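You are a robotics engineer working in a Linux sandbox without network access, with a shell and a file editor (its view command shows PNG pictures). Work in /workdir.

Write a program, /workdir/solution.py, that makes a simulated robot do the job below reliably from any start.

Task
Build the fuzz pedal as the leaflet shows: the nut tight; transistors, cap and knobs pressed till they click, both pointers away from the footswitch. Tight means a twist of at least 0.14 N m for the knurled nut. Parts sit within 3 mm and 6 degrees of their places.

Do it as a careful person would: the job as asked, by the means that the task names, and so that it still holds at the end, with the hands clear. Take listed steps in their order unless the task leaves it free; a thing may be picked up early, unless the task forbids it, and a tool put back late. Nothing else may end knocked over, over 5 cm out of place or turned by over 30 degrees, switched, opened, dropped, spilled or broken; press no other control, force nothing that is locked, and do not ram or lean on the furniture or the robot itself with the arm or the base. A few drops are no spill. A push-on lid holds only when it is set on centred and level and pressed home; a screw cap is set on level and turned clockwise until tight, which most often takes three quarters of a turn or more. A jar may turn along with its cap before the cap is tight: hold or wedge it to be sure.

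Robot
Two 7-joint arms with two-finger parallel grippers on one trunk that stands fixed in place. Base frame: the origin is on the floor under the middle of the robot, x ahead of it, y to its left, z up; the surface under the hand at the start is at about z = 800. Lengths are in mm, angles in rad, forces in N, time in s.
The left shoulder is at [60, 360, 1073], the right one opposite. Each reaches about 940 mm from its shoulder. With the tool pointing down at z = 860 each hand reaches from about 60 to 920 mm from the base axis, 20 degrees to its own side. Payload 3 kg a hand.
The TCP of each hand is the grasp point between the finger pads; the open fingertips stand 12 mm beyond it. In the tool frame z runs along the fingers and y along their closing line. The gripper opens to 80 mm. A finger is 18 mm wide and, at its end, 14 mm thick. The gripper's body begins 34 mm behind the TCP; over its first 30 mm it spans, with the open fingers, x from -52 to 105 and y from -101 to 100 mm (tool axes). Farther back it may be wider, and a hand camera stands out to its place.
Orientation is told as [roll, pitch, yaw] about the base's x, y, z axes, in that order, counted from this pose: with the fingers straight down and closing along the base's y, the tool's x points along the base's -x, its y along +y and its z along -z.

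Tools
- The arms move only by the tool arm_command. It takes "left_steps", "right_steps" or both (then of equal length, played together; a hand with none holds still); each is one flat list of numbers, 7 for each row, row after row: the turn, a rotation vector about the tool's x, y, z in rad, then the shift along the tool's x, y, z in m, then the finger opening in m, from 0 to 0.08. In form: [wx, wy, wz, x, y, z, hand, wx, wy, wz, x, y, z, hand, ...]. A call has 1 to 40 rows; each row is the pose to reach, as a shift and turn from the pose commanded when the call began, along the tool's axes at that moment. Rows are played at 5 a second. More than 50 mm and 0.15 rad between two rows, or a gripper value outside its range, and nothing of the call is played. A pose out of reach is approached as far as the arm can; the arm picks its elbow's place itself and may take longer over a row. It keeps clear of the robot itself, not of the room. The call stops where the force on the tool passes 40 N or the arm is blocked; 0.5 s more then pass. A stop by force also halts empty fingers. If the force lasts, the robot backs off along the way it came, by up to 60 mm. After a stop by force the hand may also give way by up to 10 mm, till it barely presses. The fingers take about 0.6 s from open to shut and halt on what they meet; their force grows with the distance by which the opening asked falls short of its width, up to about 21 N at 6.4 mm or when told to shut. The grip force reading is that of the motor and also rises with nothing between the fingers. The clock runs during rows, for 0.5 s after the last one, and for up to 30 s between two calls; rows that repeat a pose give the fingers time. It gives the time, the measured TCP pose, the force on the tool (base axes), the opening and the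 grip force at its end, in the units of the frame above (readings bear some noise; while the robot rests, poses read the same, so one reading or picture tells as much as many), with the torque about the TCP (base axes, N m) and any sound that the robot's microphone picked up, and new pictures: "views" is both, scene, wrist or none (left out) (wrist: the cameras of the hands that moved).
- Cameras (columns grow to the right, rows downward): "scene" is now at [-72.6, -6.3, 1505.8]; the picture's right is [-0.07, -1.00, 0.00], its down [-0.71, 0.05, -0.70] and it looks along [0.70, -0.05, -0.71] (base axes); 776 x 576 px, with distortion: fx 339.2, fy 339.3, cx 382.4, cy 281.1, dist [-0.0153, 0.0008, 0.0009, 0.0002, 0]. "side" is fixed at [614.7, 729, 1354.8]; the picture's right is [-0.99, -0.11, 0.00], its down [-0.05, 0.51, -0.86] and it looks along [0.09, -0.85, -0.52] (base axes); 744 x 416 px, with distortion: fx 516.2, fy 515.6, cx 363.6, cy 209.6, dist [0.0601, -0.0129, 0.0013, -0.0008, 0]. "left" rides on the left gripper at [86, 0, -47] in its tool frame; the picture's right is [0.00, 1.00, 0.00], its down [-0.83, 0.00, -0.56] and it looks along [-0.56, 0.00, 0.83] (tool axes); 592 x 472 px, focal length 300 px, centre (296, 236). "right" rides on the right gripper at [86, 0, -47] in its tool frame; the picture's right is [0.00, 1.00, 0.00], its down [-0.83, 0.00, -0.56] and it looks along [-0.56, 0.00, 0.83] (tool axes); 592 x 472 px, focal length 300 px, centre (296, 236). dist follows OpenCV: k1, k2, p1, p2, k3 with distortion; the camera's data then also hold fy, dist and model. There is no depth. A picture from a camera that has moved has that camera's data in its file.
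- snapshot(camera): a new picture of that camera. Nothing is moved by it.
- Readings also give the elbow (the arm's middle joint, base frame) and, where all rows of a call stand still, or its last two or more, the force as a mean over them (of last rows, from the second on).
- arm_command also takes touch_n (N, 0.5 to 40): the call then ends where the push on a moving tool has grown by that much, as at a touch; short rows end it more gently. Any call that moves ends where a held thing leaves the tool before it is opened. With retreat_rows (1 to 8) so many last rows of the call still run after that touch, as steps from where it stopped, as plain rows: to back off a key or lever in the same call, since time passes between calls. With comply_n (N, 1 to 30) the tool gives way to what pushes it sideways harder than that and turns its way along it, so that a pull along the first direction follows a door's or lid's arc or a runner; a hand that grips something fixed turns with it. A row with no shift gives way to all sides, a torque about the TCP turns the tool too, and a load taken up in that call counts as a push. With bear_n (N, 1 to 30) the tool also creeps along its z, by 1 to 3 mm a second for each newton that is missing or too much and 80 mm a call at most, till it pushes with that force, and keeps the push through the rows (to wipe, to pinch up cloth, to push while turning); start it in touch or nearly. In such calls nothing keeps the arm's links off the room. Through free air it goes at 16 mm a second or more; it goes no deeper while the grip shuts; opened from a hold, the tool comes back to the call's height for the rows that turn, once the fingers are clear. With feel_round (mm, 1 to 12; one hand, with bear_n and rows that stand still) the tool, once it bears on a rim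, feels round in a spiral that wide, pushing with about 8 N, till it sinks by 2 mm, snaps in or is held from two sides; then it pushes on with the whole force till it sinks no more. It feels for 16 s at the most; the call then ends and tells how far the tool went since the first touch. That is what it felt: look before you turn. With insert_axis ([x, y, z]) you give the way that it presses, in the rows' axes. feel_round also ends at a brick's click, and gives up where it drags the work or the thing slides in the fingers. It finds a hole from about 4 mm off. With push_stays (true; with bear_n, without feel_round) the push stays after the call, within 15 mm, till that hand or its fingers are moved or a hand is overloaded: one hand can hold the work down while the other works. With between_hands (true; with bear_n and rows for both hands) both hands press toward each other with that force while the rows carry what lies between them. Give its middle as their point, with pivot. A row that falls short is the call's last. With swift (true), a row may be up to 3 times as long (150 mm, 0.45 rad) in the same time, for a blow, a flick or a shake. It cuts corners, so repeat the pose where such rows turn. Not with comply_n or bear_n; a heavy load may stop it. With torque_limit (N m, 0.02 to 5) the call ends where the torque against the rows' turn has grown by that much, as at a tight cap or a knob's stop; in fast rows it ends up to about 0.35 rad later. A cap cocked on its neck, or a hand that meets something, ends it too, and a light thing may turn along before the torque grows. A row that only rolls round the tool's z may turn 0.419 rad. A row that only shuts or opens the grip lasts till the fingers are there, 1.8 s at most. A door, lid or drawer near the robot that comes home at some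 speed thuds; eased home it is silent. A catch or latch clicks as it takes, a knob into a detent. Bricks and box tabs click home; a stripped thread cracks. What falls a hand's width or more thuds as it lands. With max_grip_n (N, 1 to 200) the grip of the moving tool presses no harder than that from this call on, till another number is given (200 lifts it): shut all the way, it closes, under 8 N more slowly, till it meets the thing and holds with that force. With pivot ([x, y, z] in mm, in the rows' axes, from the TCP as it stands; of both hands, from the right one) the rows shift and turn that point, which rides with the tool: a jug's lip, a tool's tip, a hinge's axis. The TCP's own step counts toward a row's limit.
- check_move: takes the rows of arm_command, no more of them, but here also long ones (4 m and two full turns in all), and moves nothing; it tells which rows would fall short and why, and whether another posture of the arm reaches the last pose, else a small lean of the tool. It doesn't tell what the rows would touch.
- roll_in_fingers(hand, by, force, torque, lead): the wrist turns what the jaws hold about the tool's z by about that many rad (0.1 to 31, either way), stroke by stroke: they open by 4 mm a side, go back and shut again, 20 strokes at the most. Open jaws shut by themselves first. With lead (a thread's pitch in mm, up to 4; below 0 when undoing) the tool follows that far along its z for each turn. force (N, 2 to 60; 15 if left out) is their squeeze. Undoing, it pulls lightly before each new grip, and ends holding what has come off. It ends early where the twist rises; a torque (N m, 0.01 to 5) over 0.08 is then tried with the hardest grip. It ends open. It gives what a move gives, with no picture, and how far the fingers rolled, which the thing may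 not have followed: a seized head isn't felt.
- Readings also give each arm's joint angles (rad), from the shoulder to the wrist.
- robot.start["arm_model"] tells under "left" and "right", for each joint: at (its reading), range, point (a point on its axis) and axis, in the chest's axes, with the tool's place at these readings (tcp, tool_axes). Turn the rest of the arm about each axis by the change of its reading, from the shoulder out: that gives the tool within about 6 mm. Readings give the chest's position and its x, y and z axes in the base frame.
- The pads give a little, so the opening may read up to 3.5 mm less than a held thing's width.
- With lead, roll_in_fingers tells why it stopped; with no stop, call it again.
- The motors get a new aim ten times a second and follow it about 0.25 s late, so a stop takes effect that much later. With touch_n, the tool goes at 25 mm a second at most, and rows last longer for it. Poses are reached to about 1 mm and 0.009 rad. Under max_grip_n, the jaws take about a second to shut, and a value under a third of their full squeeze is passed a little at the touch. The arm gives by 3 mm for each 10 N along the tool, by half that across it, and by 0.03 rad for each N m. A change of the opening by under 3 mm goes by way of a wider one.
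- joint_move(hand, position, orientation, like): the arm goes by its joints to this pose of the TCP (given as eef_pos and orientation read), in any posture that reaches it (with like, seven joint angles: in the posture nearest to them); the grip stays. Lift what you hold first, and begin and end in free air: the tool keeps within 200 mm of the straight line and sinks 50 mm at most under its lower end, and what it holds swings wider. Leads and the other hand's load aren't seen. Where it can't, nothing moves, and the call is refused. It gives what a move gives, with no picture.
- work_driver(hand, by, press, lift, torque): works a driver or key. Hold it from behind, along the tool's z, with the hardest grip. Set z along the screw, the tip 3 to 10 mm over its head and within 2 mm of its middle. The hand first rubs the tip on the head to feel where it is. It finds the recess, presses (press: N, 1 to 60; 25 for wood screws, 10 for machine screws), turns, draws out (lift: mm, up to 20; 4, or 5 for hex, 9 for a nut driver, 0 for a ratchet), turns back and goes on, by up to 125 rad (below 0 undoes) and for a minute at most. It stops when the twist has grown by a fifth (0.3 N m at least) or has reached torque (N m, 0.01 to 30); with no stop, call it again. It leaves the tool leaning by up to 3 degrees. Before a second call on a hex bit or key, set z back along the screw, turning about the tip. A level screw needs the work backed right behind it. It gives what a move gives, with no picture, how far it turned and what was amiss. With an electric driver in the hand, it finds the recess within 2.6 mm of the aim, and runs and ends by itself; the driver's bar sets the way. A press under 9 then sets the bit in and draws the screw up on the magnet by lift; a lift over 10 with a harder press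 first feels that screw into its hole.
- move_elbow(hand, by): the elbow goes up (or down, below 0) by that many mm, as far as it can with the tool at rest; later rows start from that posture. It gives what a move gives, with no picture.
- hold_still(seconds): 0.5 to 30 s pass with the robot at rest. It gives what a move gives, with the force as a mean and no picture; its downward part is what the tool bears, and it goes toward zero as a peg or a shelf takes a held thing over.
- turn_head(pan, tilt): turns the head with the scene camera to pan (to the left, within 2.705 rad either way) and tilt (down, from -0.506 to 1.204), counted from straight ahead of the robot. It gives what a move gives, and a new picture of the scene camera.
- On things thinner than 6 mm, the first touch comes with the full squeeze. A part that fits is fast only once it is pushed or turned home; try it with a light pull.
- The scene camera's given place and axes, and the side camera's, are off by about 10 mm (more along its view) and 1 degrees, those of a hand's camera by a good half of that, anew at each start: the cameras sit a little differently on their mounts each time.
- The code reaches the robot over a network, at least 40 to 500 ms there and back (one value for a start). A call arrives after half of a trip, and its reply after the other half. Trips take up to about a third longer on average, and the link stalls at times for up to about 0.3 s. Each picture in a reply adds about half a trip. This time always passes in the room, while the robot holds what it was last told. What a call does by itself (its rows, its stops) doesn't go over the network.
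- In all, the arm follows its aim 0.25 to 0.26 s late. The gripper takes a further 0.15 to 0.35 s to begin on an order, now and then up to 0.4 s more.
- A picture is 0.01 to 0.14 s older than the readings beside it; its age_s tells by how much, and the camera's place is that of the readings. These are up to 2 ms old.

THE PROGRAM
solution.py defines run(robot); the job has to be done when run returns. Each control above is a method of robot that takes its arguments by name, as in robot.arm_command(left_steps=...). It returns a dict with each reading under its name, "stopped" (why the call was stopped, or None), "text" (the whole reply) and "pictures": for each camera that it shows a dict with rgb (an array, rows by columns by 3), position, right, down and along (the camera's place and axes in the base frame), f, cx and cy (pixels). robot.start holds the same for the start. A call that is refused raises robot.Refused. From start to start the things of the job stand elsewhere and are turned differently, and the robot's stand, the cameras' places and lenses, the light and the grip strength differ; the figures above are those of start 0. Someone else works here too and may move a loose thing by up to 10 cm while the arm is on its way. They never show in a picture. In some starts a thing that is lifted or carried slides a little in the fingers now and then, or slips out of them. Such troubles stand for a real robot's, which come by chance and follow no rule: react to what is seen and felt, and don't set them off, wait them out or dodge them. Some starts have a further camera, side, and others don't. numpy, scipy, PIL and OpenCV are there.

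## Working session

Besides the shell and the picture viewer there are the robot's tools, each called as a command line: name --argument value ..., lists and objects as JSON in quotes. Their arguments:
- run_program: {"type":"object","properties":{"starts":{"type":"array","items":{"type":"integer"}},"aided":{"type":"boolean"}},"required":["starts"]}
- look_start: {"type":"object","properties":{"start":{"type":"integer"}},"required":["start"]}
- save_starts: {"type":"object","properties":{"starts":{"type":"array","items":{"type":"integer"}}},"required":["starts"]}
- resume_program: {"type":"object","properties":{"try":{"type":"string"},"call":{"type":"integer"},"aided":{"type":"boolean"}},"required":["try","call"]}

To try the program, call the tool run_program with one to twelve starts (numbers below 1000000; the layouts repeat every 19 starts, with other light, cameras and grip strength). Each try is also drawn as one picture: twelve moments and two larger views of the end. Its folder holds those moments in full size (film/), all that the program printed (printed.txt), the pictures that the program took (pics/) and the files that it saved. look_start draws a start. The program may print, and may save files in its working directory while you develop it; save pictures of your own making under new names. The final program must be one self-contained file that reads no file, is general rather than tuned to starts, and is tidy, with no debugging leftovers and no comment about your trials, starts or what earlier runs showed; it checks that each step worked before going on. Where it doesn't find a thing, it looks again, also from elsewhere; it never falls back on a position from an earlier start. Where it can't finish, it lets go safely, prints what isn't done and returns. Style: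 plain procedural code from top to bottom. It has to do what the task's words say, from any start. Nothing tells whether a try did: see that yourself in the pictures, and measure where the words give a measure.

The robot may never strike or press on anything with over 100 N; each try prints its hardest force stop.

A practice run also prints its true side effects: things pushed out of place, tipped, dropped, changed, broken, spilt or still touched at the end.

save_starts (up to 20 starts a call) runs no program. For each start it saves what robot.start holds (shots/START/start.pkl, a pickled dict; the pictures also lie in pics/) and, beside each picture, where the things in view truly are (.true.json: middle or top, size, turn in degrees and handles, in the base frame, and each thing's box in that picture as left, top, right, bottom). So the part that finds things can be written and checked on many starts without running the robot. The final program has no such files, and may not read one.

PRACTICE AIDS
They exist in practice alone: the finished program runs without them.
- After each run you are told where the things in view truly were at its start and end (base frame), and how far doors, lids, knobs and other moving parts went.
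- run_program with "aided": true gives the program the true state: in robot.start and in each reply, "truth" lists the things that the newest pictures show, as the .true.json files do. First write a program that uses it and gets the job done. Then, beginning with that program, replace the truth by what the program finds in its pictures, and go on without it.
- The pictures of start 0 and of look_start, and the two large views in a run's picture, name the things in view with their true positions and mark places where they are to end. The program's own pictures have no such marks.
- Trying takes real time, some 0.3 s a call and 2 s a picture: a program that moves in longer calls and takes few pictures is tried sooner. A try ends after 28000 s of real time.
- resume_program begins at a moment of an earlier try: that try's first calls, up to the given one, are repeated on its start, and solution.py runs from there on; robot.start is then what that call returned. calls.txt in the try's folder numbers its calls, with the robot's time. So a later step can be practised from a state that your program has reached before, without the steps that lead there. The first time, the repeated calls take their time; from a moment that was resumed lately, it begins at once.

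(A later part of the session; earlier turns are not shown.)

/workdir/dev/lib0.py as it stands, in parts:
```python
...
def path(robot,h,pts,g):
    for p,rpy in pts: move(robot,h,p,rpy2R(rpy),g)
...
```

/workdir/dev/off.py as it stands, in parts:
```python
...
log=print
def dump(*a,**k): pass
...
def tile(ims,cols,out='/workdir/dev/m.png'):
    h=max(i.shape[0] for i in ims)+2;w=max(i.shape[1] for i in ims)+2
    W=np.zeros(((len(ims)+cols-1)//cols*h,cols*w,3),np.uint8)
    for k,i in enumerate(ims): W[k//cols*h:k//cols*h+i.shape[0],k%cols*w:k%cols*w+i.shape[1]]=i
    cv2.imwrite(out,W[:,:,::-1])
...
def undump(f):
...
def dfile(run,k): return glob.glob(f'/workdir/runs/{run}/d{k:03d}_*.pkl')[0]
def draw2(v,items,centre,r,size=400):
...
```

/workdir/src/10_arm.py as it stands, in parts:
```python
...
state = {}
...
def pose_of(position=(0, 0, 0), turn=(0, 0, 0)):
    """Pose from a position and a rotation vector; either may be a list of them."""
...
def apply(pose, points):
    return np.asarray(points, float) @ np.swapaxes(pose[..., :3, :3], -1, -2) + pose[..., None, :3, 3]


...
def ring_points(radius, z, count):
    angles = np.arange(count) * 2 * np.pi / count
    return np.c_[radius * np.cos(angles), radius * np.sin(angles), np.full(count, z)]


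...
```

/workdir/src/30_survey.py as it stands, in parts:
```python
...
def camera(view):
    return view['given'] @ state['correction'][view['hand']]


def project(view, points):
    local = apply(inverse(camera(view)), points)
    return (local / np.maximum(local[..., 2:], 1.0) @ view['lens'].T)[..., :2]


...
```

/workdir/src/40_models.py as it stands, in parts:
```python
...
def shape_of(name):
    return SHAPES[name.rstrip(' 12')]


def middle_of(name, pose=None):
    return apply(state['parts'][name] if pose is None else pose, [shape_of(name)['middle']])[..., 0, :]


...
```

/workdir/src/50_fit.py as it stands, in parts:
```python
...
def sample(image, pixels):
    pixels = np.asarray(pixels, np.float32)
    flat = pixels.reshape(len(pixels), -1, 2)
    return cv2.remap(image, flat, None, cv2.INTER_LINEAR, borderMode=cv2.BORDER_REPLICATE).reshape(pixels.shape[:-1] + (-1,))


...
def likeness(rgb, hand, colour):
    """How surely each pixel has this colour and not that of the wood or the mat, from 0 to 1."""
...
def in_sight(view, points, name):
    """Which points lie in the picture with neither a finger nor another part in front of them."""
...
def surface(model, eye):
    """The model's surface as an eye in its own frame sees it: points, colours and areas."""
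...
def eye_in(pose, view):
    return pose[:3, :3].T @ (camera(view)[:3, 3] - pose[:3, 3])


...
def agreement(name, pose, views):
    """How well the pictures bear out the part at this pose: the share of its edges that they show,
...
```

```bash
cd /workdir && cat src/65_track.py src/50_fit.py
```

```text
# ---------------------------------------------------------------- keeping track of the parts

# In the leaflet's order: what each part sits on, its pose there, how much higher it rests before it is
# pressed or screwed home, and the height above that from which it has to be well centred.
SEATS = {'board': ('base', pose_of((BOARD_X, 0, 14.1)), 0, 9),
         'transistor 1': ('board', pose_of((SOCKET_X, PAIR_Y[0], 3)), 5, 2.5),
         'transistor 2': ('board', pose_of((SOCKET_X, PAIR_Y[1], 3)), 5, 2.5),
         'battery': ('base', pose_of((CRADLE_X, -0.3, 7.9)) @ spin(np.pi / 2), 0, 7),
         'cover': ('base', pose_of((0, 0, COVER_Z)), 0, 14),
         'nut': ('base', pose_of((SWITCH_X, 0, 42)), 6, 6),
         'cap': ('base', pose_of((SWITCH_X, 0, 60)), 1, 8),
         'cream knob': ('board', pose_of((POT_X, PAIR_Y[0], 29.9)), 1, 10),
         'blue knob': ('board', pose_of((POT_X, PAIR_Y[1], 29.9)), 1, 10)}
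TRANSISTORS = ('transistor 1', 'transistor 2')
PRESSED_ON = ('cap', 'cream knob', 'blue knob')
ANY_TURN = TRANSISTORS + ('nut', 'cap')
SEARCH_ORDER = ('base', 'cover', 'board', 'blue knob', 'cream knob', 'nut', 'cap', 'battery') + TRANSISTORS
STATIONS = ((-30, -130, 0), (130, -130, 0), (130, 170, 0), (-30, 170, 0))
PLAY = (0.3, 0.3, 0.05, 0.003, 0.003, 0.01)


def seat_of(name):
    """Where the part rests when it is set on, before any pressing or screwing."""
    host, pose, loose, _ = SEATS[name]
    return state['parts'][host] @ raised(pose, loose)


def find(name, views, around=None):
    """Searches these pictures for a part, on the whole bench or round one place, and there on the pedal too.

    Places far from the mat or where a close look has failed count less, and so do leaning poses."""
    state['parts'].pop(name, None)
    update_heights()
    others = [other for other in state['parts'] if other != 'mat']
    if around is None:
        spots = colour_spots(name, views, apply(state['parts']['mat'], [(50, 0, 0)])[0], (220, 420), 24, others)
    else:
        spots = colour_spots(name, views, around, (150, 150), 8, [other for other in others if shape_of(other)['size'].max() < 30])
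    best, found = 0.42, None
    for rank, spot in enumerate(spots):
        pose, marks = fit_at(name, spot, best_views(name, spot[:3, 3], views))
        place = middle_of(name, pose)
        doubts = sum(model is shape_of(name) and np.linalg.norm(doubted - place) < 14 for model, doubted in state['doubts'])
        leaning = min(tilt_of(pose), abs(tilt_of(pose) - LYING)) > 0.2
        remote = max(np.linalg.norm(place - middle_of('mat')) - 320, 0)
        score = min(marks[0], 0.35 + marks[1]) - 0.1 * doubts - 0.06 * leaning - 0.001 * remote
        log('   spot', name, place.round(), int(np.degrees(tilt_of(pose))), np.round(marks, 2))  #DBG
        if score > best and all(np.linalg.norm(middle_of(other) - place) > 8 for other in others):
            best, found = score, pose
        if best > 0.68 - 0.005 * rank:
            break
    if found is not None:
        state['parts'][name] = found
    return found is not None


def survey(robot, earlier=()):
    """Looks over the whole bench and finds all parts that aren't fitted yet. Returns the pictures.

    Earlier pairs of the same scene serve to calibrate the cameras and to complete the map."""
    pairs = list(earlier)
    for station in apply(state['parts']['mat'], STATIONS):
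        pairs += look(robot, station + state['random'].uniform(-30, 30, 3) * [1, 1, 0] * (not earlier), 235)
    views = sum(pairs, [])
    if earlier:
        calibrate(views)
        for view in views:
            view.pop('layer', None)
    wanted = [name for name in SEARCH_ORDER if name not in state['fitted'] or name not in state['parts']]
    for name in wanted:
        state['parts'].pop(name, None)
    for name in wanted:
        find(name, views)
    if earlier:
        state['clutter'][:] = 0
    note_clutter(pairs)
    log('survey', [(name[:4], *middle_of(name).round().astype(int), int(np.degrees(tilt_of(state['parts'][name])))) if name in state['parts'] else name for name in wanted])  #DBG
    dump('survey', pairs=pairs)  #DBG
    return views


def look_closely(robot, name):
    """Measures the pose of a loose part. Tells whether it is where it was thought to be."""
    known, centre = state['parts'][name], middle_of(name)
    pairs = look(robot, centre, 115 + 0.35 * shape_of(name)['size'].max(), name)
    views = sum(pairs, [])
    pose, marks = known, (0, 0)
    update_heights(without=name)
    for _ in range(2 * (len(pairs) == 2)):
        start = middle_of(name, pose)
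        pose, marks = fit_at(name, pose_of(start) @ spin(heading(pose[:3, 0])), views, pose)
        if np.linalg.norm(middle_of(name, pose) - start) < 3:
            break
    log(' locate', name, middle_of(name, pose).round(1), 'tilt', int(np.degrees(tilt_of(pose))), 'yaw', round(np.degrees(heading(pose[:3, 0])), 1), np.round(marks, 2), 'off', (middle_of(name, pose) - centre).round(1), truth(name))  #DBG
    dump('locate', name=name, pairs=pairs, pose=pose)  #DBG
    if marks[0] < 0.48 or marks[1] < 0.38:
        return False
    state['parts'][name] = true_to_pointer(pose, views) if 'knob' in name and tilt_of(pose) < 0.1 else pose
    note_clutter(pairs, centre)
    return True


def doubt(name):
    """Gives up the place where the part was thought to be."""
    state['doubts'].append((shape_of(name), middle_of(name)))
    del state['parts'][name]


def locate(robot, name):
    """Finds a loose part: where it was, else round the place where it was last seen, else anywhere on the bench."""
    if name in state['parts']:
        if look_closely(robot, name):
            return True
        state['last seen'][name] = middle_of(name)
        doubt(name)
    for around in [state['last seen'][name], None] if name in state['last seen'] else [None]:
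        views = survey(robot) if around is None else sum(look(robot, np.r_[around[:2], MAT_Z], 235), [])
        dump('search', name=name, views=views, pose=pose_of(around)) if around is not None else 0  #DBG
        for _ in range(3):
            if name not in state['parts'] and not find(name, views, around):
                break
            if look_closely(robot, name):
                return True
            doubt(name)
    return False


def sits(name):
    """Whether the part's measured pose is that of its seat."""
    offset = inverse(seat_of(name)) @ state['parts'][name]
    turn = tilt_of(offset) / 2 if name in ANY_TURN else np.linalg.norm(turn_of(offset))
    return np.linalg.norm(offset[:2, 3]) < (1.5 if name in TRANSISTORS else 2.5) and offset[2, 3] < 2.5 and turn < 0.09


def is_home(name):
    """Whether the part has gone down most of the way that it is to be pressed or screwed."""
    return (inverse(seat_of(name)) @ state['parts'][name])[2, 3] < 2.3 - SEATS[name][2]


def measure_fitted(name, views):
    """Renews the pose of a part on the pedal. Tells whether it sits in its place, as far as these pictures can show."""
    known, model = state['parts'][name], shape_of(name)
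    if not any(in_sight(view, apply(known, model['corners']), name).mean() > 0.25 for view in views):
        return True
    fits = [refine(name, raised(known, -drop), views, WIDE) for drop in {0, SEATS[name][2]}]
    pose, marks = max(((pose, agreement(name, pose, views)) for pose in fits), key=lambda fit: fit[1][2])
    state['parts'][name] = true_to_pointer(pose, views) if 'knob' in name else pose
    offset = inverse(seat_of(name)) @ state['parts'][name]
    log(' inspect', name, offset[:3, 3].round(1), np.degrees(turn_of(offset)).round(1), np.round(marks, 2), sits(name), truth(name))  #DBG
    if marks[0] < 0.45 or not sits(name):
        return False
    if not SEATS[name][2]:
        state['parts'][name] = seat_of(name) @ pose_of(offset[:3, 3] * [1, 1, 0], turn_of(offset) * UP)
    return True


def measure_pedal(views, closed):
    """Renews the pose of the base with all that is fitted to it. If it has been moved, it is sought farther off."""
    parts, model, known = state['parts'], 'base and cover' if closed else 'base', state['parts']['base']
    riders = {name: inverse(known) @ parts[name] for name in state['fitted']}
    fits = []
    for extent in (0, 12, 100):
        pose = known
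        for name in riders:
            del parts[name]
        for size, turn in ((extent, 0.6), (12, 0.1)) * (extent > 0):
            steps = np.arange(-size, size + 1, 3)
            pose = search(model, pose @ spin(np.arange(-turn, turn + 0.01, 0.05)), grid_of(steps, steps, [0]), views[::2], 3)[0]
        parts.update({name: pose @ rider for name, rider in riders.items()})
        pose = refine(model, pose, views, (9, 6, *WIDE), LEVEL)
        fits.append((min(agreement(model, pose, views)[:2]) - 0.05 * (extent > 0), pose))
        if fits[-1][0] > 0.6:
            break
    _, pose = max(fits, key=lambda fit: fit[0])
    parts.update({name: raised(pose, MAT_Z - pose[2, 3]) @ rider for name, rider in riders.items()})
    log(' assembly', np.round(_, 2), (pose[:3, 3] - known[:3, 3]).round(1), parts['base'][:3, 3].round(1), round(np.degrees(heading(pose[:3, 0])), 1), len(fits), truth('base'))  #DBG
    if closed:
        parts['board'] = refine('board', parts['board'], views, WIDE, PLAY)


def inspect(robot, *names):
    """Renews the pedal's pose from a close look. The named parts, and those that lie loose in the open pedal,
    count as fitted only if they sit in their places."""
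    fitted = state['fitted']
    views = sum(look(robot, np.mean([middle_of(name) for name in ('base',) + names[:1]], 0), 150, *names[:1]), [])
    closed = 'cover' in fitted + list(names)
    measure_pedal(views, closed)
    for name in SEATS:
        if name in names or (name in fitted and name not in state['fastened'] and not closed):
            if name in fitted:
                fitted.remove(name)
            if measure_fitted(name, views):
                fitted.append(name)
    dump('inspect', name=(names or ('base',))[0], views=views, pose=state['parts'][(names or ('base',))[0]])  #DBG
    update_heights()


# ---------------------------------------------------------------- fitting shapes to pictures

FINGER = shape([block('black', (-9.5, 9.5), (-0.3, 15.5), (-5, TIP + 0.5)), block('black', (-11, 11), (6, 28), (-60, -4.5))], 50)
SLIDING = (99, 99, 0.01, 1e-4, 1e-4, 9)
LEVEL = (99, 99, 99, 1e-4, 1e-4, 9)
WIDE = (4, 2.5, 1.5, 1, 0.7)
MAT_TINT = np.array([4.14, -0.21, 0.05])
# Against the mat: log brightness and its spread, the two ends of a range of (log r/g, log b/g), and its width.
COLOURS = {'teal': (0, 0.35, (0, 0), (0.05, 0), 0.055), 'wood': (0.5, 0.6, (0.38, -0.32), (0.56, -0.56), 0.06),
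           'steel': (0.5, 0.7, (0.2, -0.04), (0.3, -0.18), 0.05), 'grey': (-0.25, 0.45, (0.21, -0.05), (0.3, -0.17), 0.05),
           'black': (-0.8, 0.55, (0.22, -0.03), (0.35, -0.25), 0.08), 'cream': (0.9, 0.5, (0.24, -0.17), (0.32, -0.33), 0.04),
           'blue': (0, 0.7, (0, 0.25), (-0.55, 0.55), 0.12), 'green': (0.2, 0.45, (0, -0.28), (-0.7, -0.68), 0.08),
           'orange': (0.4, 0.55, (0.68, -0.6), (0.88, -1.35), 0.08), 'brass': (0.2, 0.7, (0.4, -0.62), (0.58, -1.15), 0.07),
           'yellow': (0.9, 0.35, (0.33, -0.55), (0.42, -1.7), 0.06), 'tin': (0.5, 0.5, (0.2, -0.04), (0.38, -0.3), 0.05)}


def sample(image, pixels):
    pixels = np.asarray(pixels, np.float32)
    flat = pixels.reshape(len(pixels), -1, 2)
    return cv2.remap(image, flat, None, cv2.INTER_LINEAR, borderMode=cv2.BORDER_REPLICATE).reshape(pixels.shape[:-1] + (-1,))


def tones(rgb):
    red, green, blue = np.moveaxis(np.log(rgb.astype(np.float32) + 6), -1, 0)
    return np.stack([green, red - green, blue - green], -1)


def likeness(rgb, hand, colour):
    """How surely each pixel has this colour and not that of the wood or the mat, from 0 to 1."""
    tone = tones(rgb) - state['tint'][hand].astype(np.float32)
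    fits = {}
    for name in {colour, 'wood', 'teal'}:
        level, spread, first, last, breadth = COLOURS[name]
        span, chroma = np.float32(np.subtract(last, first)), tone[..., 1:] - np.float32(first)
        off = chroma - np.clip(chroma @ span / (span @ span), 0, 1)[..., None] * span
        fits[name] = np.exp(-0.5 * (((tone[..., 0] - level) / spread) ** 2 + (off[..., 0] ** 2 + off[..., 1] ** 2) / breadth ** 2))
    return fits[colour] / (sum(fits.values()) + 0.04)


def in_sight(view, points, name):
    """Which points lie in the picture with neither a finger nor another part in front of them."""
    eye, pixels = camera(view)[:3, 3], project(view, points)
    shown = ((pixels > 3) & (pixels < np.array(view['rgb'].shape[1::-1]) - 4)).all(1)
    screens = [(shape_of(other), pose) for other, pose in state['parts'].items() if other not in name]
    rays = unit(points - eye)
    for model, pose in screens + [(FINGER, pose) for pose in view['fingers']]:
        middle = pose[:3, :3] @ model['middle'] + pose[:3, 3] - eye
        behind = shown & (middle @ middle - (rays @ middle) ** 2 < model['size'] @ model['size'] / 4)
        if behind.any():
            shown[behind] = first_hit(model, pose, [eye], points[behind] + 0.6 * UP) == 1
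    return shown


def outline(model, eye):
    """The model's edges as an eye in its own frame sees them: points, directions and lengths."""
    point, piece, first, second = np.swapaxes(model['edges'], 0, 1)
    ray = eye - point
    faces = (np.einsum('ij,ij->i', first, ray) > 0) * 1 + (np.einsum('ij,ij->i', second, ray) > 0)
    keep = np.flatnonzero((faces == 1) | ((faces == 2) & (np.einsum('ij,ij->i', first, second) < 0.5)))
    keep = keep[first_hit(model, np.eye(4), [eye], point[keep]) == 1]
    along = np.sum(piece[keep] * unit(ray[keep]), 1)
    lengths = np.sqrt(np.maximum(np.sum(piece[keep] ** 2, 1) - along ** 2, 0))
    return point[keep], piece[keep], lengths * np.where(faces[keep] == 1, 1, 0.7)


def surface(model, eye):
    """The model's surface as an eye in its own frame sees it: points, colours and areas."""
    point, normal = np.swapaxes(model['skin'], 0, 1)
    facing = np.einsum('ij,ij->i', normal, unit(eye - point))
    keep = np.flatnonzero(facing > 0.15)
    keep = keep[first_hit(model, np.eye(4), [eye], point[keep]) == 1]
    return point[keep], model['colours'][keep], facing[keep] * 2 * model['spacing'] ** 2


def eye_in(pose, view):
    return pose[:3, :3].T @ (camera(view)[:3, 3] - pose[:3, 3])


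def shown_edges(view, name, pose):
    points, pieces, lengths = outline(shape_of(name), eye_in(pose, view))
    shown = in_sight(view, apply(pose, points), name)
    return points[shown], pieces[shown], lengths[shown]


def nearest_edges(view, pose, points, pieces, reach):
    """For each edge piece: its normal in the picture, how far along it the best edge lies, and how clear that is (0 to 1)."""
    pixels = project(view, apply(pose, points))
    along = unit(project(view, apply(pose, points + 0.1 * pieces)) - pixels)
    normals = along[:, ::-1] * [1, -1]
    count = int(np.ceil(4 * reach)) + 3
    steps = 0.5 * np.arange(-count, count + 1)
    spots = pixels[:, None, None] + steps[:, None, None] * normals[:, None, None] + along[:, None, None] * [[-1], [0], [1]]
    profile = sample(view['rgb'], spots).mean(2)
    slope = np.linalg.norm(profile[:, 3:] - profile[:, :-3], axis=2)
    before, middle, after = slope[:, :-2], slope[:, 1:-1], slope[:, 2:]
    steps = steps[2:-3] + 0.25 + np.clip(0.25 * (after - before) / np.maximum(2 * middle - before - after, 1e-3), -0.25, 0.25)
    clearness = middle / (middle + 6 + 0.15 * profile.mean((1, 2))[:, None]) * (middle >= np.maximum(before, after))
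    best = np.arange(len(steps)), np.argmax(clearness ** 2 * np.exp(-0.5 * (steps / reach) ** 2), 1)
    return normals, steps[best], clearness[best]


def refine(name, start, views, reaches=(2.5, 1.5, 1, 0.7), spreads=(99,) * 6, axes=np.eye(4)):
    """Moves the part's model till its edges lie on those of the pictures.

    The six spreads (shifts and turns along the given axes) hold it near its starting pose."""
    pose, frame = start, axes.copy()
    for reach in reaches:
        edges = [shown_edges(view, name, pose) for view in views]
        for _ in range(2):
            frame[:3, 3] = middle_of(name, pose)
            back = np.r_[(middle_of(name, start) - frame[:3, 3]) @ frame[:3, :3], turn_of(start @ inverse(pose)) @ frame[:3, :3]]
            rows, errors = [np.diag([0.3] * 3 + [3.0] * 3), np.diag(np.divide(1, spreads))], [np.zeros(6), back / spreads]
            for view, (points, pieces, lengths) in zip(views, edges):
                if len(points) > 4:
                    normals, distances, clearness = nearest_edges(view, pose, points, pieces, reach)
                    placed = apply(pose, points)
                    nudged = project(view, placed + 0.1 * frame[:3, :3].T[:, None]) - project(view, placed)
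                    pulls = 10 * np.sum(nudged * normals, 2).T
                    weights = np.sqrt(lengths) * clearness / (1 + (distances / reach) ** 2)
                    rows.append(np.c_[pulls, np.cross(apply(inverse(frame), placed), pulls)] * weights[:, None])
                    errors.append(distances * weights)
            step = np.linalg.lstsq(np.vstack(rows), np.concatenate(errors), rcond=None)[0]
            pose = frame @ pose_of(step[:3], step[3:]) @ inverse(frame) @ pose
    return pose


def agreement(name, pose, views):
    """How well the pictures bear out the part at this pose: the share of its edges that they show,
    the share of its surface that has the right colour, and the weight of all this evidence."""
    model = shape_of(name)
    edges, areas = np.array([0, 5.0]), {colour: np.array([0, 1.0]) for colour in set(model['colours'])}
    for view in views:
        points, pieces, lengths = shown_edges(view, name, pose)
        if len(points) > 4:
            _, distances, clearness = nearest_edges(view, pose, points, pieces, 0.8)
            edges += [np.minimum(2 * clearness, 1) * np.exp(-0.5 * (distances / 0.7) ** 2) @ lengths, lengths.sum()]
        points, colours, patches = surface(model, eye_in(pose, view))
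        shown = in_sight(view, apply(pose, points), name)
        for colour in set(colours[shown]):
            these = shown & (colours == colour)
            found = likeness(sample(view['rgb'], project(view, apply(pose, points[these]))), view['hand'], colour)
            areas[colour] += [found @ patches[these], patches[these].sum()]
    area = sum(areas.values())
    return edges[0] / edges[1], area[0] / area[1], edges @ [1, -0.45] + area @ [1, -0.3] / (2 * model['spacing'])
```

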